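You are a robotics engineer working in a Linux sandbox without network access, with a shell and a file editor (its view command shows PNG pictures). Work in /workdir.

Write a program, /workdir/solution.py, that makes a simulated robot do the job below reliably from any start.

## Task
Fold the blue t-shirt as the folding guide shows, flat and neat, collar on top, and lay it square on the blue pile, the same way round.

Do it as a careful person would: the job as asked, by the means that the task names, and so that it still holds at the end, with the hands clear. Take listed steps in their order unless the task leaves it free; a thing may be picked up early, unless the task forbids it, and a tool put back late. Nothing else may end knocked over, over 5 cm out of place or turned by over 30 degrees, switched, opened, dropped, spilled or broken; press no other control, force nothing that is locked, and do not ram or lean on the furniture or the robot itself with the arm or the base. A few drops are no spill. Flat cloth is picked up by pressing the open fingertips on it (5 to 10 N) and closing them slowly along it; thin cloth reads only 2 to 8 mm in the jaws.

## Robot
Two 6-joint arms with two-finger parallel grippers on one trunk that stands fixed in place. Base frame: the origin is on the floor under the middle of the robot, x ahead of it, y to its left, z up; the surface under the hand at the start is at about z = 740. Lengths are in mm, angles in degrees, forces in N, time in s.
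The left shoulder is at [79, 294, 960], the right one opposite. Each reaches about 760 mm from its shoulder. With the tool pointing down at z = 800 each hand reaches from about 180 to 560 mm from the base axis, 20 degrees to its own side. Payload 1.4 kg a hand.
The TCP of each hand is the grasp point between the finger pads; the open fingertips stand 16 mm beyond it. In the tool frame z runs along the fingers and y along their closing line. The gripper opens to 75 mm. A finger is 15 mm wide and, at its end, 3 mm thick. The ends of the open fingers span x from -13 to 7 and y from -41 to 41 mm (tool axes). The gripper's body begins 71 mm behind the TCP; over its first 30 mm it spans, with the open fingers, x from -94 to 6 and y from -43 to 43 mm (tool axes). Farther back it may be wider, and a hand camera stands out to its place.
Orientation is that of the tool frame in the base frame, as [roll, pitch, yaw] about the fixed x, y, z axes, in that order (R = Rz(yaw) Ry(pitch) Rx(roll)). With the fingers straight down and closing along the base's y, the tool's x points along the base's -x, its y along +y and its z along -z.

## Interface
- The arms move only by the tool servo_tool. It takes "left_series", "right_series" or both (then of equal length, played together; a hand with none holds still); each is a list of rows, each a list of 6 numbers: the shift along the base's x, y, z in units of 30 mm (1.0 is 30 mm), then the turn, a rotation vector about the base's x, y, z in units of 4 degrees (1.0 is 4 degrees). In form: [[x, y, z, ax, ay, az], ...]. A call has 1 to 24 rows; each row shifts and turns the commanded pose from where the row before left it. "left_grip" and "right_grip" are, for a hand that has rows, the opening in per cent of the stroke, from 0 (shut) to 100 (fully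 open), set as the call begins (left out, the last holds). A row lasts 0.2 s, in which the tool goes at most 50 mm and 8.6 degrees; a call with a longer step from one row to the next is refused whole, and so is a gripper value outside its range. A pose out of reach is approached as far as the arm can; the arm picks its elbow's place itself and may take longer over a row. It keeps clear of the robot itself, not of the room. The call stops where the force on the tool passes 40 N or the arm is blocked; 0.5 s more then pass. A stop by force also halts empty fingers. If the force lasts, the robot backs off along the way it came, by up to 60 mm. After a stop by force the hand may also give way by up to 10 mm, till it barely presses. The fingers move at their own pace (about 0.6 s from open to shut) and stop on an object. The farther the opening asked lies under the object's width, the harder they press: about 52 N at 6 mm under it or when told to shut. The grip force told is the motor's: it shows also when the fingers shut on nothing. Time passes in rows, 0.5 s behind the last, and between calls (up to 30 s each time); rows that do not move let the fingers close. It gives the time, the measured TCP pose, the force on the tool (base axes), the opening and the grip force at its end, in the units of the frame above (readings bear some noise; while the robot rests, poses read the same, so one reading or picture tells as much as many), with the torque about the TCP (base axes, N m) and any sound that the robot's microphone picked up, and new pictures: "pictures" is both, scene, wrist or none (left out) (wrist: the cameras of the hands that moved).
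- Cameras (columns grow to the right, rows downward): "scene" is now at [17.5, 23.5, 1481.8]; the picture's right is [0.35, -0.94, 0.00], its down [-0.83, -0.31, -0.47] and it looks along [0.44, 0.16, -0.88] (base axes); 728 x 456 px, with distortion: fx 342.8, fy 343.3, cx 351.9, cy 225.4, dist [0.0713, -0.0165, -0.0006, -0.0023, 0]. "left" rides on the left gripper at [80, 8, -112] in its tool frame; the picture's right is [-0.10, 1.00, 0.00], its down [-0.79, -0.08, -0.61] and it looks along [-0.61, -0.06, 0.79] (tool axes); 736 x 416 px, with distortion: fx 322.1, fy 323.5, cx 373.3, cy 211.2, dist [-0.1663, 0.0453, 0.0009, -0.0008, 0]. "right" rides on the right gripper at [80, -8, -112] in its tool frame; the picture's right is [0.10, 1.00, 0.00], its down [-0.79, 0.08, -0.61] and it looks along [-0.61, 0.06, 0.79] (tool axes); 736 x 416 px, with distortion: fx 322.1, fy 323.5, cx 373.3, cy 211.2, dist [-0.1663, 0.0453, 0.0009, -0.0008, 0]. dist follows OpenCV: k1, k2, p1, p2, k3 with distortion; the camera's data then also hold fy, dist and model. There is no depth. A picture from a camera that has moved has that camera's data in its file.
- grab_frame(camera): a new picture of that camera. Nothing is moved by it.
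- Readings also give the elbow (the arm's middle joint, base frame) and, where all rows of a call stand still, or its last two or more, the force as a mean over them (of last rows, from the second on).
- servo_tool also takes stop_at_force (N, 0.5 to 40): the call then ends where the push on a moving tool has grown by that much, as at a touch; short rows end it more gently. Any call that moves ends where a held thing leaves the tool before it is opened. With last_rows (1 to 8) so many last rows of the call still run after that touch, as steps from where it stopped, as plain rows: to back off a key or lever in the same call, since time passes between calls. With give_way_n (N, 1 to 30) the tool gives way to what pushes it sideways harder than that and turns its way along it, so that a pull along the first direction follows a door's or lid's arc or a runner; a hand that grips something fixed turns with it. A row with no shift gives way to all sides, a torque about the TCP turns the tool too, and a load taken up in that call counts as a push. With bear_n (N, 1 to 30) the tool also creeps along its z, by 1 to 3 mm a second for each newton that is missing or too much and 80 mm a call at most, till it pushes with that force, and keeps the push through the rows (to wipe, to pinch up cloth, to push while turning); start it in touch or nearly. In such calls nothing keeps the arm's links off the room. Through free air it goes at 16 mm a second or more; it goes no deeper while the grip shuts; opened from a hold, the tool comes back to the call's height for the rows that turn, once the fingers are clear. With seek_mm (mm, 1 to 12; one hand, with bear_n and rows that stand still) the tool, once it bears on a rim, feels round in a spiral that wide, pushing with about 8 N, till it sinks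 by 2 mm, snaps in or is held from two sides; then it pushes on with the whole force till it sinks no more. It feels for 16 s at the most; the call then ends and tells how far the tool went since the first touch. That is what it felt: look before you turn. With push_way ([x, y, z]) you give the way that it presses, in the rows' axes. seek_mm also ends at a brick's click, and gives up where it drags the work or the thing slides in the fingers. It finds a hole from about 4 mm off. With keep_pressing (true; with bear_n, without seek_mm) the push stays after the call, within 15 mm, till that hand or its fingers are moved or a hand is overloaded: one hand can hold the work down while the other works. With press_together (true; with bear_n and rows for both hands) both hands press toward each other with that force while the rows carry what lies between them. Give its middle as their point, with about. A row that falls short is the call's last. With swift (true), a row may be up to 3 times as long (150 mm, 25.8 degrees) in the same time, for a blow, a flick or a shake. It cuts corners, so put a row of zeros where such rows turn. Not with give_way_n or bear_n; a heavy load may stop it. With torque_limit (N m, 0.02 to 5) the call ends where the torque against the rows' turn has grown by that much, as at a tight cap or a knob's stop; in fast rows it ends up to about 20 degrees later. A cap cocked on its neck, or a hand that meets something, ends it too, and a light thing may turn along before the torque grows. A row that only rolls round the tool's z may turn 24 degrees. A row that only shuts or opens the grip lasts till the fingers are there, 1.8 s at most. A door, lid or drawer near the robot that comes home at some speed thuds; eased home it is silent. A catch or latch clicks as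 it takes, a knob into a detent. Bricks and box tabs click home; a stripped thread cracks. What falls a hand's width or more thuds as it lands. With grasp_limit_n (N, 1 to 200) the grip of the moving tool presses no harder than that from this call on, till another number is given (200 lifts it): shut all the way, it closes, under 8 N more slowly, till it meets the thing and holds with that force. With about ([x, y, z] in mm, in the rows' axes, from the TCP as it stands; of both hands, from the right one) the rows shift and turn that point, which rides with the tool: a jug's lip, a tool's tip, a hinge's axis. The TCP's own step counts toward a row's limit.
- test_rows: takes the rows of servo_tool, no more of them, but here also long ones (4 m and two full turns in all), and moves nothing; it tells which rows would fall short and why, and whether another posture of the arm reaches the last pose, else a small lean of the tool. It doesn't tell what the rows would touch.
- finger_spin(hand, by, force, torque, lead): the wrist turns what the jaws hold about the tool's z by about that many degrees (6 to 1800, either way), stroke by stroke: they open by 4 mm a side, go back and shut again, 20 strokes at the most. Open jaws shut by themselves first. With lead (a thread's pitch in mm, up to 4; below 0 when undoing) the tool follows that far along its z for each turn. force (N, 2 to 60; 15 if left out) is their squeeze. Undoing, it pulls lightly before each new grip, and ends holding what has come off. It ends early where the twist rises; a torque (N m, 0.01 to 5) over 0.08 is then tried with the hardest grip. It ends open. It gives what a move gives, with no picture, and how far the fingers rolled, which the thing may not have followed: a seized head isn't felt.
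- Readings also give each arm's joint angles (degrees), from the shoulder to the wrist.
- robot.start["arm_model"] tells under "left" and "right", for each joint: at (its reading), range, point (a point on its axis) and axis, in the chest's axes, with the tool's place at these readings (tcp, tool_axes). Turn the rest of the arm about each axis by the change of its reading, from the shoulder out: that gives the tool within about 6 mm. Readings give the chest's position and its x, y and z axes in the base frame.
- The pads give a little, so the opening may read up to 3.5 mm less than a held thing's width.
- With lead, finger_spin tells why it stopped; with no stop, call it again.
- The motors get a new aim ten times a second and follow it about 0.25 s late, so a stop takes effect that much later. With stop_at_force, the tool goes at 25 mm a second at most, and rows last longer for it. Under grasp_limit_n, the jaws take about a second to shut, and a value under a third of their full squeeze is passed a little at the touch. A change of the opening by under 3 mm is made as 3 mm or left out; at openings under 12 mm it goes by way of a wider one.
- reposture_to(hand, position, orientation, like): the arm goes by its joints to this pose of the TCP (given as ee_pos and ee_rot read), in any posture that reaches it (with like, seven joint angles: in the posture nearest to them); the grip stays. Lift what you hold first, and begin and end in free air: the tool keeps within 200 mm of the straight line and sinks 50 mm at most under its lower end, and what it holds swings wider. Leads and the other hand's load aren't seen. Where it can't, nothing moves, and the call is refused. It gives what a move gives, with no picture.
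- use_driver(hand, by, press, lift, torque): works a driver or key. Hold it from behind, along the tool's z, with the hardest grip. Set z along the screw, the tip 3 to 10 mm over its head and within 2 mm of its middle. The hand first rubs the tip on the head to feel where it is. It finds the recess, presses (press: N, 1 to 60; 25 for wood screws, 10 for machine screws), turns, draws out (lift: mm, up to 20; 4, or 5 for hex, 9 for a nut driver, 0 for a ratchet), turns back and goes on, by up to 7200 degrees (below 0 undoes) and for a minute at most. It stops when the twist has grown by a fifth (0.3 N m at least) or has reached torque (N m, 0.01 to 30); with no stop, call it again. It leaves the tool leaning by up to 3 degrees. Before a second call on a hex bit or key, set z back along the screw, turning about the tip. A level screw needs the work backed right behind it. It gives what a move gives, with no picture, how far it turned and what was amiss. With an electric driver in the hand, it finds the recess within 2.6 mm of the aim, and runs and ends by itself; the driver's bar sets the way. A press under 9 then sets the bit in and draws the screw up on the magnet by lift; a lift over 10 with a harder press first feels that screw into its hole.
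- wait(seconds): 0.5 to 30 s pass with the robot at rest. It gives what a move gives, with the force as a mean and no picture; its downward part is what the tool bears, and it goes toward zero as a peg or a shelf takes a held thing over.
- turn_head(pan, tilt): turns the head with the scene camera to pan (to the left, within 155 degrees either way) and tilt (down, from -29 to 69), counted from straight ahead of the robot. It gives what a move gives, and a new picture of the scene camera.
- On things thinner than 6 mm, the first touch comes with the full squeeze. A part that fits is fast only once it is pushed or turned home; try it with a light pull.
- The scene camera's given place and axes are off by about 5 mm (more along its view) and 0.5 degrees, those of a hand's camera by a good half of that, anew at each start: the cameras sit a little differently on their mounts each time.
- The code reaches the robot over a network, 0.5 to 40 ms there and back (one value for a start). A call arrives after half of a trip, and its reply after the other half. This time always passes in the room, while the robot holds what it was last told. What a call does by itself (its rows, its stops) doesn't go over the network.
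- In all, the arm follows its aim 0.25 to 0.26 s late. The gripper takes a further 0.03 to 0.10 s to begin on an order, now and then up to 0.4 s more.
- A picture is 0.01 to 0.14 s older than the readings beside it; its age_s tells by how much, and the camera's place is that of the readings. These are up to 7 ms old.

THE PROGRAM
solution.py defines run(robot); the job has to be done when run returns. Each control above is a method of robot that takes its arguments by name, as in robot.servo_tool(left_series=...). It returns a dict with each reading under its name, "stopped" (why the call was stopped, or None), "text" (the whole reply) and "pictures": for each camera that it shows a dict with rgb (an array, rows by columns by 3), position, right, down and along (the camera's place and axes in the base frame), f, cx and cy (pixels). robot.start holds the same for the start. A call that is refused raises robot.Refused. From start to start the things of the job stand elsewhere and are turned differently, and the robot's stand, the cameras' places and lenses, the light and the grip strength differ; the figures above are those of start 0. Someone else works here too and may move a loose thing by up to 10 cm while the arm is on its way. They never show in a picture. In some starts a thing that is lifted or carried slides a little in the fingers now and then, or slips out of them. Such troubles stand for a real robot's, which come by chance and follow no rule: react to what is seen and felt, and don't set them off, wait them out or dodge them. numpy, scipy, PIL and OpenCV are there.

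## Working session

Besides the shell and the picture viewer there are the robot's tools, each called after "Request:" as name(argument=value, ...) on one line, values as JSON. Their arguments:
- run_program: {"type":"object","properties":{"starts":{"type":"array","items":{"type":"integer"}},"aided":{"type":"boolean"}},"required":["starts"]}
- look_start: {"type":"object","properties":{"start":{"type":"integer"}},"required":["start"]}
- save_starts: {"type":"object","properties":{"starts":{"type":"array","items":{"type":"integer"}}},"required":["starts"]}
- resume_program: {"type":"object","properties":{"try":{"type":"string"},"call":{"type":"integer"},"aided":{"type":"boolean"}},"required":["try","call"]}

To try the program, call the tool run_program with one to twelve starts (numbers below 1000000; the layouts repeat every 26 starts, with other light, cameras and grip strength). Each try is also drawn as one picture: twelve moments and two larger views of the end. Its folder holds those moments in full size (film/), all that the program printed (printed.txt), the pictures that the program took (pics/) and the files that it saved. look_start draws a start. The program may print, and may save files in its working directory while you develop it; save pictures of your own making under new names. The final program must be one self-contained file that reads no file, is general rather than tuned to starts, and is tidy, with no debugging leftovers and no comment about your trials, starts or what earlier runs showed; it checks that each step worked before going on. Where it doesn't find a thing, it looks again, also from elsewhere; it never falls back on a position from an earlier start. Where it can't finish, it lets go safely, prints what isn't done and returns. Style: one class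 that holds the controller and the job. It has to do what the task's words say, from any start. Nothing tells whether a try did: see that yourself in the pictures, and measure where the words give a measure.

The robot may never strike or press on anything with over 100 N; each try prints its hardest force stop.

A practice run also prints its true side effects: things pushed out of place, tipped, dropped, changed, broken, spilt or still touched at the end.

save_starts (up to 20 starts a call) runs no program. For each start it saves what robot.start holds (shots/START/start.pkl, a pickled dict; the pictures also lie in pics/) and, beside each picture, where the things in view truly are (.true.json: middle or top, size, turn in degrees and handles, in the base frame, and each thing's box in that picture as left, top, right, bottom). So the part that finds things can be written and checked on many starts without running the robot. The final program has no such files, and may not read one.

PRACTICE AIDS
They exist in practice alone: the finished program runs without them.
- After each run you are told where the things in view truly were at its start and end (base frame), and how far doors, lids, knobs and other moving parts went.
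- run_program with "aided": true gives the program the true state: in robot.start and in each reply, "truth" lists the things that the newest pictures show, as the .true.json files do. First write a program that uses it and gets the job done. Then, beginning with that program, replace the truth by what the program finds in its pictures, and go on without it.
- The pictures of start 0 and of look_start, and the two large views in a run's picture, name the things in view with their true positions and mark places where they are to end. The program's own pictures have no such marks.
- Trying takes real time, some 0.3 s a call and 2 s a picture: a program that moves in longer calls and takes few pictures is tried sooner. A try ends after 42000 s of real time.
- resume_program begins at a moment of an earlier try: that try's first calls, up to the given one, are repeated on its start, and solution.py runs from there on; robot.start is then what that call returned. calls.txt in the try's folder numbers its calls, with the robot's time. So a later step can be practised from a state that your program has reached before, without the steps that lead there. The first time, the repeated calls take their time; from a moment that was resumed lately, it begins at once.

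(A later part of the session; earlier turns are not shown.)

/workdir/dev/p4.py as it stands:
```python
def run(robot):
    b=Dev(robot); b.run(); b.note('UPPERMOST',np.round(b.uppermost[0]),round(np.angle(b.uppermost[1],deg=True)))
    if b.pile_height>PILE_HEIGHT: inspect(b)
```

View /tmp/l.png

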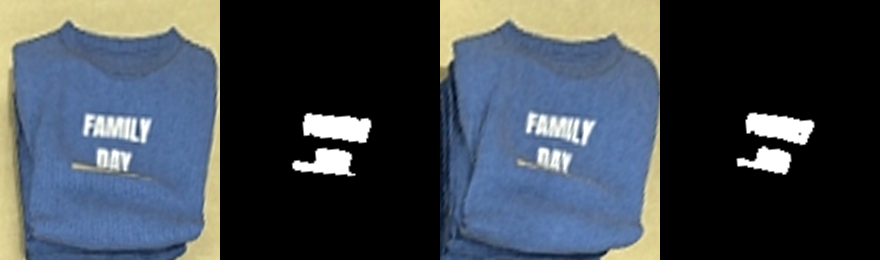

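```bash
cd /workdir/dev && cat fin.sh mk.sh && wc -l core.py acts.py p4.py && cat core.py
```

```text
cd /workdir/dev; (cat core.py acts.py; printf '\n\ndef run(robot):\n    ShirtFolder(robot).run()\n') > ../solution.py
cd /workdir/dev; cat core.py acts.py devtail.py "$@" > ../solution.py
  377 core.py
  521 acts.py
    3 p4.py
  901 total
"""Folds the blue t-shirt as the guide shows and lays it on the blue pile.

Points on the table are complex numbers x + iy (mm). A frame is a pair (origin, heading): in the shirt's frame the real
part runs from the hem to the collar and the imaginary part to the left. Heights count from the table.
"""
from types import SimpleNamespace

import cv2
import numpy as np
from scipy.optimize import least_squares
from scipy.spatial import cKDTree
from scipy.spatial.transform import Rotation

TABLE = 740.0
FINGERTIP = 16.0                                    # beyond the TCP
NEAREST = 208.0                                     # the least x at which a hand works clear of the robot's base
HEM_X = 218.0                                       # the least x at which the hem can be taken
HANDS = ('left', 'right')
SIDE = {'left': 1, 'right': -1}
SHOULDER = {'left': 60 + 300j, 'right': 60 - 300j}
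JOINTS = [0, 1, 3, 4, 5, 6]                         # the third of the seven readings is no joint
CAMERA = np.array([80, 0, -112])                    # the parts of a hand that stand out most, in the tool's frame
WRIST = np.array([-44, 0, -130])

# The left half of the spread shirt, from the hem's corner round the sleeve to the middle of the collar.
BODY = [165j, 261 + 165j, 250 + 204j, 333 + 256j, 342 + 253j, 394 + 166j]
COLLAR = [429 + 78j, 444 + 54j, 433 + 28j, 430]
# The left half of a folded shirt, from its middle.
FOLDED = [-115, -113 + 80j, -100 + 89j, 84 + 89j, 104 + 51j, 93 + 26j, 90]
PILE_HEIGHT = 60.0
PACKET = 222 + 182j                                 # the folded shirt's length and width
HEM_CREASE, SLEEVE_CREASE = 83, 91                  # the aims for the side folds, from the shirt's middle line
PRINT_LEAD = 20                                     # how much nearer to the collar its print lies than on the pile
HEM_END = 395                                       # the aim for the hem, from where it lay


class Failed(Exception):
    """A step that could not be done."""


def turn(degrees):
    return np.exp(1j * np.radians(degrees))


def unit(z):
    return z / abs(z)


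def out_of(frame, points):
    return frame[0] + frame[1] * points


def into(frame, points):
    return (points - frame[0]) / frame[1]


def xy(points):
    return np.stack([np.real(points), np.imag(points)], -1)


def lifted(points, height):
    return np.stack(np.broadcast_arrays(np.real(points), np.imag(points), TABLE + height), -1)


def ring(left, right):
    return np.r_[left, np.conj(right)[::-1]]


def along(polygon, step=1.0):
    """Points all round a closed polygon."""
    return np.concatenate([np.linspace(a, b, max(1, int(abs(b - a) / step)), endpoint=False)
                           for a, b in zip(polygon, np.roll(polygon, -1))])


def disc(radius):
    return cv2.getStructuringElement(cv2.MORPH_ELLIPSE, (2 * int(round(radius)) + 1,) * 2)


def pose(tip, height, heading, lean=0j):
    """The TCP's pose with the fingertips at a place. The fingers close across the heading; lean tells where to and by
    how many degrees they point away from straight down."""
    rotation = (Rotation.from_rotvec([np.imag(lean), -np.real(lean), 0], degrees=True)
                * Rotation.from_rotvec([0, 0, np.angle(heading)])).as_matrix() @ np.diag([-1.0, 1.0, -1.0])
    return lifted(tip, height) - FINGERTIP * rotation[:, 2], rotation


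def parts(position, rotation):
    """The tip, height, heading and lean of a pose."""
    tip, fingers = position + FINGERTIP * rotation[:, 2], rotation[:, 2]
    lean = np.degrees(np.arctan2(np.hypot(*fingers[:2]), -fingers[2])) * np.exp(1j * np.arctan2(fingers[1], fingers[0]))
    roll = pose(0j, 0, 1, lean)[1].T @ rotation
    return complex(*tip[:2]), tip[2] - TABLE, complex(roll[0, 0], -roll[1, 0]), lean


class ShirtFolder:
    def __init__(self, robot):
        self.robot = robot
        self.state = robot.start
        self.offset = {hand: np.zeros(3) for hand in HANDS}     # a hand's reading less its place as the head sees it
        self.aim = {hand: self.measured(hand) for hand in HANDS}
        self.arms = {hand: {key: np.array(value) for key, value in robot.start['arm_model'][hand].items()}
                     for hand in HANDS}
        self.chest = np.array([0.0, 0.0, robot.start['chest position'][2]])
        self.scene = self.shirt = self.packet = self.pile = None
        self.home = None                            # the pile's own place, once it has been moved
        self.pile_height = PILE_HEIGHT
        self.uppermost = 0j, 1                      # the frame of the pile's uppermost shirt in the pile's frame
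        self.halves = {1: BODY, -1: BODY}           # each half's outline; None while it is being folded

    # ---- the arms' geometry ----

    def forward(self, hand, angles):
        """The tool's position and rotation, and a point on and the direction of each joint's axis."""
        arm = self.arms[hand]
        rotation, shift, points, axes = np.eye(3), self.chest - self.offset[hand], [], []
        turns = Rotation.from_rotvec(arm['axis'][JOINTS] * (angles - arm['at'][JOINTS])[:, None], degrees=True)
        for point, axis, step in zip(arm['point'][JOINTS], arm['axis'][JOINTS], turns.as_matrix()):
            points.append(rotation @ point + shift)
            axes.append(rotation @ axis)
            shift = shift + rotation @ (point - step @ point)
            rotation = rotation @ step
        return rotation @ arm['tcp'] + shift, rotation @ arm['tool_axes'].T, np.array(points), np.array(axes)

    def solve(self, hand, poses):
        """The joint angles at the last of these poses, or None if one of them is out of easy reach."""
        low, high = self.arms[hand]['range'][JOINTS].T + np.array([[3], [-3]])
        low[2] = 20
        bearing = np.angle(complex(*poses[0][0][:2]) - SHOULDER[hand], deg=True)
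        angles = np.array([-SIDE[hand] * bearing, 40, 100, 40, 90, 0])
        for position, rotation in poses:
            for _ in range(25):
                p, r, points, axes = self.forward(hand, angles)
                error = np.r_[position - p, 200 * Rotation.from_matrix(rotation @ r.T).as_rotvec()]
                if np.linalg.norm(error) < 0.5:
                    break
                jacobian = np.vstack([np.cross(axes, p - points).T, 200 * axes.T])
                step = np.degrees(np.linalg.solve(jacobian.T @ jacobian + 100 * np.eye(6), jacobian.T @ error))
                angles = np.clip(angles + step * min(1, 25 / np.abs(step).max()), low, high)
            else:
                return None
        return angles

    def swing(self, hand, start, goal, steps=4):
        """Poses that lead evenly, by the joints, from one pose to another."""
        a, b = self.solve(hand, [start]), self.solve(hand, [goal])
        if a is None or b is None:
            return [goal] * steps
        return [self.forward(hand, a + (b - a) * i / steps)[:2] for i in range(1, steps)] + [goal]

    def easy(self, hand, tip, height, heading, lean=0j):
        """That pose, leaning away from the shoulder as much more as its reach asks for."""
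        outward = unit(tip - SHOULDER[hand])
        for extra in range(0, 81, 5):
            if self.solve(hand, [pose(tip + 10 * outward, height, heading, lean + extra * outward)]) is not None:
                return pose(tip, height, heading, lean + extra * outward)
        raise Failed('a place is out of the %s hand\'s reach' % hand)

    # ---- motion ----

    def measured(self, hand):
        return (self.state[hand + '_ee_pos'] - self.offset[hand],
                Rotation.from_euler('xyz', self.state[hand + '_ee_rot'], degrees=True).as_matrix())

    def correct(self, hand, error):
        self.offset[hand] = self.offset[hand] + error
        self.aim[hand] = self.aim[hand][0] - error, self.aim[hand][1]

    def holds(self, hands, least=0.9):
        return all(least < self.state[hand + '_gripper_width'] < 9.5 for hand in hands)

    def shifted(self, hand, shift=0j, rise=0):
        return self.aim[hand][0] + np.r_[xy(shift), rise], self.aim[hand][1]

    def move(self, paths, speed=245, rest=0, opening=None, pictures='none', **options):
        """Leads the hands through their poses together. Tells whether they got to the end."""
        rows, aim = {hand: [] for hand in paths}, dict(self.aim)
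        for goals in zip(*paths.values()):
            steps = [np.r_[p - aim[hand][0], Rotation.from_matrix(r @ aim[hand][1].T).as_rotvec(degrees=True)]
                     for hand, (p, r) in zip(paths, goals)]
            seconds = max(max(np.linalg.norm(s[:3]) / speed, np.linalg.norm(s[3:]) / 42) for s in steps)
            count = max(1, int(np.ceil(seconds / 0.2)))
            for hand, step, goal in zip(paths, steps, goals):
                rows[hand] += [list(step / count / [30, 30, 30, 4, 4, 4])] * count
                aim[hand] = goal
        if opening is not None:
            options.update({hand + '_grip': opening / 0.75 for hand in paths})
        rows = {hand + '_series': series + [[0] * 6] * rest for hand, series in rows.items()}
        total = len(next(iter(rows.values())))
        for first in range(0, total, 24):
            self.servo(pictures=pictures if first + 24 >= total else 'none', **options,
                       **{name: series[first:first + 24] for name, series in rows.items()})
            if self.state['stopped'] or 'out of reach' in self.state['text']:
                self.aim.update({hand: self.measured(hand) for hand in paths})
                return False
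        self.aim = aim
        return True

    def servo(self, **arguments):
        self.state = self.robot.servo_tool(**arguments)

    def stay(self, hands, rows, **options):
        return self.move({hand: [self.aim[hand]] for hand in hands}, rest=rows - 1, **options)

    def park(self, hands=HANDS):
        """Takes the hands up and to the sides, out of the head's view of the work."""
        places = {'left': pose(260 + 470j, 194, turn(20)), 'right': pose(200 - 600j, 194, turn(-30))}
        for group in [hands] + [[hand] for hand in hands[::-1]] + [hands]:      # singly, if they are in each other's way
            paths = {}
            for hand in group:
                tip, height, heading, lean = parts(*self.aim[hand])
                up = self.easy(hand, tip, max(height, 130), heading, lean)
                paths[hand] = [up] + self.swing(hand, up, places[hand])
            if self.move(paths) and len(group) == len(hands):
                return
        raise Failed('an arm cannot be taken aside')

    # ---- seeing ----

    @staticmethod
    def project(picture, points):
        rays = points - picture['position']
        depth = np.maximum(rays @ picture['along'], 1e-3)
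        x, y = rays @ picture['right'] / depth, rays @ picture['down'] / depth
        k1, k2, p1, p2, k3 = picture['dist']
        r2 = x * x + y * y
        gain = 1 + r2 * (k1 + r2 * (k2 + r2 * k3))
        column = picture['f'] * (x * gain + 2 * p1 * x * y + p2 * (r2 + 2 * x * x)) + picture['cx']
        row = picture['fy'] * (y * gain + p1 * (r2 + 2 * y * y) + 2 * p2 * x * y) + picture['cy']
        return [np.where(r2 < 3, value, -1e4).astype(np.float32) for value in (column, row)]

    def view(self, picture, height, corner=120 - 760j, size=760 + 1320j, grain=1.5):
        """A picture laid onto a level plane, with masks of blue cloth and bare table and the edge between them."""
        def blueness(image):
            return (image[..., 2] - image[..., 0]) / (image.sum(-1) + 15)

        grid = corner + np.arange(0, size.real, grain)[:, None] + 1j * np.arange(0, size.imag, grain)
        column, row = self.project(picture, lifted(grid, height))
        image = cv2.GaussianBlur(picture['rgb'].astype(np.float32), (0, 0), 0.7)
        counts, levels = np.histogram(blueness(image), np.arange(0.11, 0.4, 0.01))
        cloth_level = levels[counts.argmax()] + 0.005 if counts.max() > 300 else 0.2
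        inside = (column > 1) & (row > 1) & (column < image.shape[1] - 2) & (row < image.shape[0] - 2)
        image = cv2.remap(image, column, row, cv2.INTER_LINEAR)
        blue, light = blueness(image) - cloth_level, image.mean(-1)
        core = cv2.morphologyEx(np.uint8((blue > -0.11) & inside), cv2.MORPH_OPEN, disc(3 / grain))
        table = cv2.morphologyEx(np.uint8((blue < -0.285) & inside & (light > 35)), cv2.MORPH_OPEN, disc(2 / grain))
        cloth = np.uint8(blue > -0.21) & cv2.dilate(core, disc(4 / grain))
        rim = (cloth > cv2.erode(cloth, disc(1))) & (cv2.dilate(table, disc(6 / grain)) > 0)
        return SimpleNamespace(picture=picture, height=height, corner=corner, grain=grain, grid=grid, blue=blue,
                               light=light, cloth=cloth, table=table, edge=grid[rim])

    @staticmethod
    def fill(view, polygon):
        mask = np.zeros(view.cloth.shape, np.uint8)
        return cv2.fillPoly(mask, [np.int32(np.round(xy((polygon - view.corner) / view.grain)[:, ::-1]))], 1)

    @staticmethod
    def sample(view, image, points):
        index = np.float32(xy(np.atleast_2d(points - view.corner) / view.grain))
        return cv2.remap(np.float32(image), index[..., 1], index[..., 0], cv2.INTER_LINEAR)

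    @staticmethod
    def fit(edge, model, frame, reaches=(20, 12, 8, 5)):
        """Moves a frame till its model lies on the edge. Also gives the share of the model that has edge on it."""
        def moved(x):
            return frame[0] + complex(x[0], x[1]), frame[1] * turn(x[2] / 4)

        tree, x = cKDTree(xy(model)), np.zeros(3)
        for reach in reaches:
            near = edge[tree.query(xy(into(moved(x), edge)))[0] < reach]
            if len(near) < 20:
                return frame, 0.0
            x = least_squares(lambda x: np.r_[tree.query(xy(into(moved(x), near)))[0], 0.03 * x], x,
                              loss='soft_l1', f_scale=2, max_nfev=20).x
        return moved(x), np.mean(cKDTree(xy(into(moved(x), edge))).query(xy(model))[0] < 4)

    def search(self, view, outline, known, angles):
        """The frame in which an outline covers cloth best. known tells which places round the outline count."""
        grain, reach = 4 * view.grain, 340
        size, middle = int(reach / grain), complex(outline.real.max() + outline.real.min()) / 2
        image = cv2.copyMakeBorder((np.float32(view.cloth) - view.table)[::4, ::4], *[size] * 4, cv2.BORDER_CONSTANT)
        steps = np.arange(-size, size + 1) * grain
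        best = (-np.inf, None)
        for heading in turn(angles):
            shape = np.zeros((2 * size + 1,) * 2, np.uint8)
            cv2.fillPoly(shape, [np.int32(np.round(xy((outline - middle) * heading / grain)[:, ::-1])) + size], 1)
            weight = (2.0 * shape - cv2.dilate(shape, disc(4))) * known((steps[:, None] + 1j * steps) / heading + middle)
            _, score, _, (j, i) = cv2.minMaxLoc(cv2.matchTemplate(image, np.float32(weight), cv2.TM_CCORR))
            if score > best[0]:
                best = score, (view.corner + grain * complex(i, j) - middle * heading, heading)
        return best[1]

    def find_print(self, view):
        """The frame of a folded shirt that lies face up, from the white words and the yellow bar under them."""
        solid = cv2.morphologyEx(view.cloth, cv2.MORPH_CLOSE, disc(20 / view.grain))
        marks = np.uint8(view.blue < -0.12) & cv2.erode(solid, disc(12 / view.grain))
        count, labels = cv2.connectedComponents(cv2.dilate(marks, disc(10 / view.grain)))
        best = (0, None)
        headings = self.pile[1] * turn(np.arange(-60, 61, 3)) if self.pile else turn(np.arange(-180, 180, 3))
        for label in range(1, count):
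            mark = (labels == label) & (marks > 0)
            points = view.grid[mark]
            if not 900 < len(points) * view.grain ** 2 < 6000:
                continue
            for heading in headings:
                local = into((points.mean(), heading), points)
                bar = local.real < np.percentile(local.real, 1) + 10
                span = np.ptp(local.imag[bar])
                score = bar.sum() * view.grain ** 2 * (view.blue[mark][bar].mean() < view.blue[mark][~bar].mean() + 0.03)
                if 65 < span < 105 and 50 < np.ptp(local.real) < 90 and score > best[0]:
                    best = score, (points[bar], heading)
        if best[1] is None:
            return None
        bar, heading = best[1]
        heading = heading * np.sqrt(unit(-np.sum(((bar - bar.mean()) / heading) ** 2)))
        return bar.mean() + (65 - 5j) * heading, heading

    def pile_mask(self, view):
        """What the pile hides in a view."""
        eye = view.picture['position'] - [0, 0, TABLE]
        foot, outline = complex(*eye[:2]), out_of(self.pile, ring(FOLDED, FOLDED))
        rings = [foot + (outline - foot) * (eye[2] - view.height) / max(eye[2] - height, 10) for height in (0, self.pile_height)]
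        hull = cv2.convexHull(np.float32(xy(np.concatenate(rings))))[:, 0]
        return cv2.dilate(self.fill(view, hull[:, 0] + 1j * hull[:, 1]), disc(14 / view.grain))

    def look(self, height=3):
        """A new view of the table from the head, with the pile blanked out. Tells whether the pile was seen."""
        picture = self.robot.grab_frame(camera='scene')['pictures']['scene']
        seen = self.find_print(self.view(picture, self.pile_height, grain=2))
        if seen:
            self.pile = out_of(seen, into(self.uppermost, 0)), seen[1] / self.uppermost[1]
        view = self.scene = self.view(picture, height)
        if self.pile:
            pile = self.pile_mask(view)
            view.bare = view.cloth & (1 - pile)
            view.edge = view.edge[self.sample(view, pile, view.edge)[0] == 0]
        return seen is not None

    def table_edge(self):
        """The x of the table's near edge."""
        table = (self.scene.table > 0) & (abs(self.scene.grid.imag) < 350)
        return np.percentile(self.scene.grid.real[table & (self.scene.light > 0.7 * np.median(self.scene.light[table]))], 0.5)

    def find_shirt(self):
        """Finds the shirt's frame in the newest view, by those parts of its outline that are known."""
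        def known(points):
            return np.all([(side * points.imag < 60) | (half is not None) for side, half in self.halves.items()], 0)

        outline = ring(*[list(self.halves[side] or [90j]) + COLLAR for side in (1, -1)])
        model = along(outline)
        model, share = model[known(model)], 0
        if self.shirt:
            frame, share = self.fit(self.scene.edge, model, self.shirt)
        if share < 0.7:
            angles = np.angle(self.shirt[1], deg=True) + np.arange(-36, 37, 6) if self.shirt else np.arange(-180, 180, 6)
            other, better = self.fit(self.scene.edge, model, self.search(self.scene, outline, known, angles))
            if better > share:
                frame, share = other, better
        if share > 0.4:
            self.shirt = frame
        return share

    def locate(self, hand, picture, point):
        """Matches a hand's picture with the head's round a point: the shift between them, and how well they agree."""
        def signed(view):
            return np.where(view.cloth, 1.0, -1.0 * cv2.dilate(view.table, disc(3)))

        size, slack = 60, 45
        near = self.view({**picture, 'position': picture['position'] - self.offset[hand]}, self.scene.height,
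                         point - size * (1 + 1j), (2 * size + 0.5) * (1 + 1j), 1)
        bell = np.exp(-0.5 * (np.arange(-size, size + 1) / 30) ** 2)
        patch = np.float32(signed(near) * (1 - self.pile_mask(near)) * np.outer(bell, bell))
        steps = np.arange(-size - slack, size + slack + 1)
        far = self.sample(self.scene, signed(self.scene), point + steps[:, None] + 1j * steps)
        shifts = np.arange(-slack, slack + 1)[:, None] + 1j * np.arange(-slack, slack + 1)
        scores = cv2.matchTemplate(cv2.GaussianBlur(far, (0, 0), 1.5), patch, cv2.TM_CCORR) - 0.3 * abs(shifts) ** 2
        return -shifts.flat[scores.argmax()], scores.max() / max(np.abs(patch).sum(), 500)
```

```bash
cd /workdir/dev && sed -n 1,270p acts.py
```

```text
    def see_shirt(self):
        """Finds the shirt and the pile, with the head turned another way if need be."""
        for pan, tilt in ((15, 55), (-30, 55), (0, 45), (-8, 62)):
            self.look()
            if self.pile and self.find_shirt() > 0.4:
                return
            self.state = self.robot.turn_head(pan=pan, tilt=tilt)
        raise Failed('the shirt or the pile is not to be seen')

    def rim(self, side, first=-30, last=440):
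        """The edge of one half of the shirt, in the shirt's frame and mirrored to the left."""
        points = into(self.shirt, self.scene.edge)
        points = points.real + 1j * side * points.imag
        return points[(points.real > first) & (points.real < last) & (points.imag > 40) & (points.imag < 290)]

    def on_shirt(self, side, point):
        return out_of(self.shirt, complex(point.real, side * point.imag))

    def see_packet(self, heading):
        """Finds the folded shirt on the table: its frame near a heading, its size, and its cloth in that frame."""
        self.look(4)
        count, labels, stats, _ = cv2.connectedComponentsWithStats(cv2.morphologyEx(self.scene.bare, cv2.MORPH_OPEN, disc(3)))
        if count < 2:
            raise Failed('the folded shirt is not to be seen')
        cloth = self.scene.grid[labels == 1 + stats[1:, cv2.CC_STAT_AREA].argmax()]
        (x, y), _, angle = cv2.minAreaRect(np.float32(xy(cloth)))
        frame = complex(x, y), max(turn(angle + np.arange(4) * 90), key=lambda h: (h / heading).real)
        low, high = [complex(*np.percentile(xy(into(frame, cloth)), share, 0)) for share in (3, 97)]
        frame = out_of(frame, (low + high) / 2), frame[1]
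        self.packet = SimpleNamespace(frame=frame, size=(high - low) / 0.94, cloth=into(frame, cloth))

    # ---- handling cloth ----

    def press(self, paths, force, **options):
        """Leads the hands through their poses while they bear down on what is under them."""
        done = self.move(paths, bear_n=force, push_way=[0, 0, -1], **options)
        for hand in paths:
            self.aim[hand] = self.shifted(hand, rise=self.measured(hand)[0][2] - self.aim[hand][0][2] - 4 * done)
        return done

    def touch(self, hands):
        """Lowers the hands, step by step, till they rest on what is under them."""
        for _ in range(16):
            loads = {hand: self.state[hand + '_ft_force'][2] for hand in hands}
            hands = [hand for hand, load in loads.items() if not 5 < load < 15]
            if not hands:
                return True
            self.move({hand: [self.shifted(hand, rise=np.clip((loads[hand] - 10) / 3, -3, 1.5))] for hand in hands})
        return False

    def pinch(self, grips, bite, opening, tilt, thickness=3):
        """Pinches cloth by an edge: one finger pins it, bite away from the edge, and the other one comes in to it,
        kept low by the tilt. grips gives each hand's (edge, outward normal, heading, pitch). Gives the places that
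        are pinned, or None if the cloth is not there as the head saw it."""
        def over(hand, height):
            edge, normal, heading, pitch = grips[hand]
            return pose(edge - normal * (bite - half.real), level + height, heading, pitch * heading - tilt * normal)

        half = opening / 2 * turn(tilt)
        level = max(half.imag + 1, thickness - half.imag)
        if not self.move({hand: self.swing(hand, self.aim[hand], self.easy(hand, *parts(*over(hand, 110)))) + [over(hand, 24)]
                          for hand in grips}, opening=opening, pictures='wrist'):
            return None
        pictures = self.state['pictures']
        lags = {hand: (self.measured(hand)[0] - self.aim[hand][0]) * [0.5, 0.5, 1] for hand in grips}
        for touched in (False, True):               # the felt height of the table sharpens what the pictures tell
            found = {hand: self.locate(hand, pictures[hand], grip[0]) for hand, grip in grips.items()}
            if min(match for _, match in found.values()) < 0.75:
                return None
            for hand, (shift, _) in found.items():
                self.correct(hand, np.r_[xy(shift), 0])
            if touched and max(abs(shift) for shift, _ in found.values()) < 6:
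                break
            paths = {hand: [self.shifted(hand, rise=16), over(hand, 16)] * touched for hand in grips}
            for hand in grips:
                position, rotation = over(hand, 4 if touched else 12)
                paths[hand].append((position - lags[hand], rotation))
            if not (self.move(paths, speed=100) and self.touch(grips)):
                return None
            for hand in grips:
                self.correct(hand, [0, 0, parts(*self.measured(hand))[1] - level])
        places = {hand: parts(*self.measured(hand))[0] - grip[1] * half.real for hand, grip in grips.items()}
        paths = {hand: [self.shifted(hand, heading * 3 * (pitch < 0) - normal * half.real, -0.6 * half.imag)]
                 for hand, (_, normal, heading, pitch) in grips.items()}
        if not (self.press(paths, 11, speed=40, opening=0, rest=1, grasp_limit_n=45) and self.holds(grips, -1)):
            self.stay(grips, 2, opening=0, grasp_limit_n=200)
        return places

    def pitch_for(self, hand, place, heading, lean, pitches):
        """The first of these pitches at which a hand reaches a place on the table, if any."""
        beyond = place + 15 * unit(place - SHOULDER[hand])
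        for pitch in pitches:
            if self.solve(hand, [pose(beyond, height, heading, lean + pitch * heading) for height in (30, 0)]) is not None:
                return pitch
        return None

    def let_go(self, hands):
        self.stay(hands, 1, opening=max(22, *[min(75, self.state[hand + '_gripper_width']) for hand in hands]))
        self.move({hand: [self.easy(hand, *parts(*self.shifted(hand, rise=45)))] for hand in hands}, speed=100)
        self.park(hands)

    def slide(self, places, shift, opening):
        """Presses open fingertips on the shirt and draws it along the table."""
        paths = {}
        for hand, place in places.items():
            far = max(place, place + shift, key=lambda point: abs(point - SHOULDER[hand]))
            stance = parts(*self.easy(hand, far, 0, unit(far - SHOULDER[hand])))[2:]
            paths[hand] = self.swing(hand, self.aim[hand], self.easy(hand, place, 70, *stance)) + [pose(place, 11, *stance)]
        if self.move(paths, opening=opening) and self.touch(places):
            self.press({hand: [self.shifted(hand, shift)] for hand in places}, 6, speed=60)
        self.park(list(places))
        self.shirt = self.shirt[0] + 0.7 * shift, self.shirt[1]
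        self.see_shirt()

    def hem_x(self):
        return min(self.on_shirt(side, 80j).real + self.offset[hand][0] for hand, side in SIDE.items())

    def catch(self):
        """A place on the foot of what stands on the tips of the collar, if anything does."""
        other = cv2.morphologyEx(1 - (self.scene.table | self.scene.cloth), cv2.MORPH_OPEN, disc(8))
        other = into(self.shirt, self.scene.grid[other > 0])
        other = other[(abs(other.real - 460) < 60) & (abs(other.imag) < 200)]
        if abs(other.real + 1j * abs(other.imag) - COLLAR[1]).min(initial=np.inf) > 8.5:
            return None
        return out_of(self.shirt, other[(other.real + abs(other.imag - other.imag.mean())).argmin()])

    def free_collar(self):
        """Holds the shirt down and eases the guide off its collar, which would drag it along."""
        foot = self.catch()
        for depth in (24, 36):
            if self.catch() is None:
                return
            pusher, holder = sorted(HANDS, key=lambda hand: abs(foot - SHOULDER[hand]))
            hold = [self.easy(holder, self.on_shirt(SIDE[holder], 55 + 45j), height, self.shirt[1]) for height in (70, 11)]
            height, *stance = self.low(pusher, foot + depth, 20, unit(foot - SHOULDER[pusher]), 0j)
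            push = [pose(foot + 0.3 * (height - 20) + step, height, *stance) for step in (-20, depth, -20)]
            above = self.easy(pusher, foot - 20, height + 40, *stance)
            if (self.move({holder: self.swing(holder, self.aim[holder], hold[0]) + hold[1:]}, opening=75) and self.touch([holder])
                    and self.move({pusher: self.swing(pusher, self.aim[pusher], above)}, opening=60)):
                self.move({pusher: push}, speed=60)
            self.park([pusher])
            self.park([holder])
            self.see_shirt()

    def make_room(self, places, opening, slack):
        """Draws the shirt away, by places near its shoulders, if its hem lies too near the robot's base."""
        for allowed in (slack, 7):
            short = HEM_X - self.hem_x()
            if short <= allowed:
                return
            points = [out_of(self.shirt, place) for place in places]
            hands = HANDS if len(points) == 2 else [HANDS[int(points[0].imag < 0)]]
            self.slide(dict(zip(hands, points)), short + 5, opening)

    def draw_near(self):
        """Draws the spread shirt nearer, by places near its hem, if it lies far."""
        spare = self.hem_x() - max(HEM_X + 25, self.table_edge() + 25)
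        if spare > 25:
            self.slide({hand: self.on_shirt(side, 50 + 115j) for hand, side in SIDE.items()}, -spare, 50)

    # ---- sides and sleeves in ----

    def low(self, hand, tip, height, heading, lean):
        """A pose just over the cloth, leaning as its reach asks for and high enough for the hand's camera."""
        lean = parts(*self.easy(hand, tip, 50, heading, lean))[3]
        return max(height, 40 - pose(tip, 0, heading, lean)[1][2] @ CAMERA), heading, lean

    def turn_in(self, hand, edge, normal, goal, goal_normal, grip, height, back=0):
        """Takes the cloth by an edge and carries that edge over to a goal, like a page. Tells whether it got there."""
        place = edge - normal * (grip[0] - grip[1] / 2)
        heading, last = [1j * n * np.sign((1j * n).real) for n in (normal, goal_normal)]
        pitch = self.pitch_for(hand, place, heading, -grip[2] * normal, (np.interp(place.real, [200, 290], [-18, 0]), 0, 10, 20, 30, 36, 42))
        places = None if pitch is None else self.pinch({hand: (edge, normal, heading, pitch)}, *grip)
        if places is None or not self.holds([hand]):
            return False
        start = places[hand]
        end = out_of((goal, goal_normal), np.conj(into((edge, normal), start)))
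        drop, _, lean = self.low(hand, end + 15 * goal_normal, height, last, min(pitch, 0) * last - back * goal_normal)
        way = (end - start) / self.shirt[1]
        path = [self.easy(hand, start + self.shirt[1] * complex(way.real * min(1, 3 * share), way.imag * (0.35 * (1 - np.cos(np.pi * share)) + 0.3 * share)),
                          0.4 * abs(way) * np.sin(np.pi * share) + drop * share,
                          heading * (last / heading) ** share, pitch * heading * (1 - share) + lean * share)
                for share in np.arange(1, 11) / 10]
        return self.move({hand: path}, speed=200) and self.holds([hand], 0.5)

    def draw(self, hand, shift):
        tip, *stance = parts(*self.shifted(hand, shift))
        self.move({hand: [pose(tip, *self.low(hand, tip, *stance))]}, speed=120)

    def lay_off(self, hand, shift):
        """Lets an edge go and brushes it down."""
        self.stay([hand], 1, opening=22)
        self.draw(hand, shift)

    def fold_corner(self, side):
        hand = HANDS[side < 0]
        for bite, opening, tilt in ((26, 36, 3), (28, 42, 7), (35, 30, 0), (32, 48, 4), (44, 40, 2), (0, 0, 0)):
            corner = max(self.rim(side, -30, 90), key=lambda point: point.imag - 0.4 * point.real, default=0j)
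            if corner.imag < 118 and self.halves[side] is None:
                return
            if not opening:
                raise Failed('the hem\'s corner cannot be folded in')
            outward = 1j * side * self.shirt[1]
            tab = max(16, NEAREST - self.on_shirt(side, 165j).real, NEAREST - self.on_shirt(side, 30j).real)
            edge = self.on_shirt(side, corner + 6 - 4j if corner.real > 20 and corner.imag < 158 else tab + 165j)
            gap = abs(along(out_of(self.pile, ring(FOLDED, FOLDED))) - edge).min()
            grip = max(bite, opening + 34 - gap), opening, tilt
            if self.turn_in(hand, edge, outward, self.on_shirt(side, tab + 1j * (2 * HEM_CREASE - 165)), -outward, grip, 24, 10):
                self.lay_off(hand, -15 * outward)
            self.let_go([hand])
            self.halves[side] = None
            self.see_shirt()

    def find_cuff(self, side):
        """A point on the cuff near its outer end, and the cuff's direction, in the terms of rim."""
        rim, cuff = self.rim(side, 170, 400), unit(BODY[2] - BODY[3])
        tip = max(rim, key=lambda point: point.imag + 0.15 * point.real, default=0j)
        gap = abs(rim - tip)
        hem = rim[(gap > 18) & (gap < 80) & (rim.real < tip.real - 0.5 * gap)]
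        if len(hem) < 10:
            return BODY[3] + 31 * cuff, cuff
        run = cuff * np.sqrt(unit(np.sum(((hem - hem.mean()) / cuff) ** 2)))
        return hem.mean() + run * (((tip - hem.mean()) / run).real + 35), run

    def fold_sleeve(self, side):
        hand, cuff = HANDS[side < 0], unit(BODY[2] - BODY[3])
        for grip in ((16, 28, 0), (18, 30, 0), (24, 38, 6), (35, 30, 0)):
            edge, run = self.find_cuff(side)
            goal = np.conj(BODY[3] + 35 * cuff) + 2j * (SLEEVE_CREASE + 14)
            origin, inward = self.shirt[0], -1j * side * self.shirt[1]
            skew = turn(np.interp(abs(self.on_shirt(side, edge) - SHOULDER[hand]), [520, 620], [0, -45]))
            if self.turn_in(hand, self.on_shirt(side, edge), self.on_shirt(side, -1j * run * skew) - origin, self.on_shirt(side, goal),
                            self.on_shirt(side, np.conj(-1j * cuff * skew)) - origin, grip, 34 - 7 * side):
                self.look()
                widths = [point.imag + 0.08 * (400 - point.real) for point in self.rim(side, 190, 410) if point.imag < 140]
                slack = 2 * (np.percentile(widths, 70) - SLEEVE_CREASE) if len(widths) > 10 else 30
                self.draw(hand, np.clip(slack, 14, 50) * inward)
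                self.lay_off(hand, 15 * inward)
            self.let_go([hand])
            self.see_shirt()
            if np.sum(self.rim(side, 170, 400).imag > 170) < 15:
                return
        raise Failed('a sleeve cannot be folded in')

    def fold_side(self, side):
        self.fold_corner(side)
        self.fold_sleeve(side)
        self.fold_corner(side)                      # in case it fell back
        rim = self.rim(side, 20, 400)
        slope, width = np.polyfit(rim.real, rim.imag, 1) if len(rim) > 50 else (0, SLEEVE_CREASE)
        self.halves[side] = [1j * width, 420 + 1j * (width + 420 * slope)]

    # ---- hem up to the collar ----

    def take_end(self, left, right, end, grip, least):
        """Pinches the near (-1) or far (1) end of the cloth at two places and tries the grips with a small lift.
        Gives their middle and half their distance, or None."""
        across, grips = unit(left - right), {}
        normal = -1j * end * across
        for (hand, side), edge in zip(SIDE.items(), (left, right)):
            pitch = self.pitch_for(hand, edge - normal * (grip[0] - grip[1] / 2), -side * across, -grip[2] * normal,
                                   (25 if abs(left - right) > 134 else 30, 30, 34, 38, 42))
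            if pitch is None:
                return None
            grips[hand] = edge, normal, -side * across, pitch
        places = self.pinch(grips, *grip)
        if places and self.holds(HANDS, least):
            middle, half = (places['left'] + places['right']) / 2, abs(places['left'] - places['right']) / 2
            if self.move(self.abreast(half, [(middle, -1j * across, 34, 0)]), speed=150) and self.holds(HANDS, 0.8 * least):
                return middle, half
```

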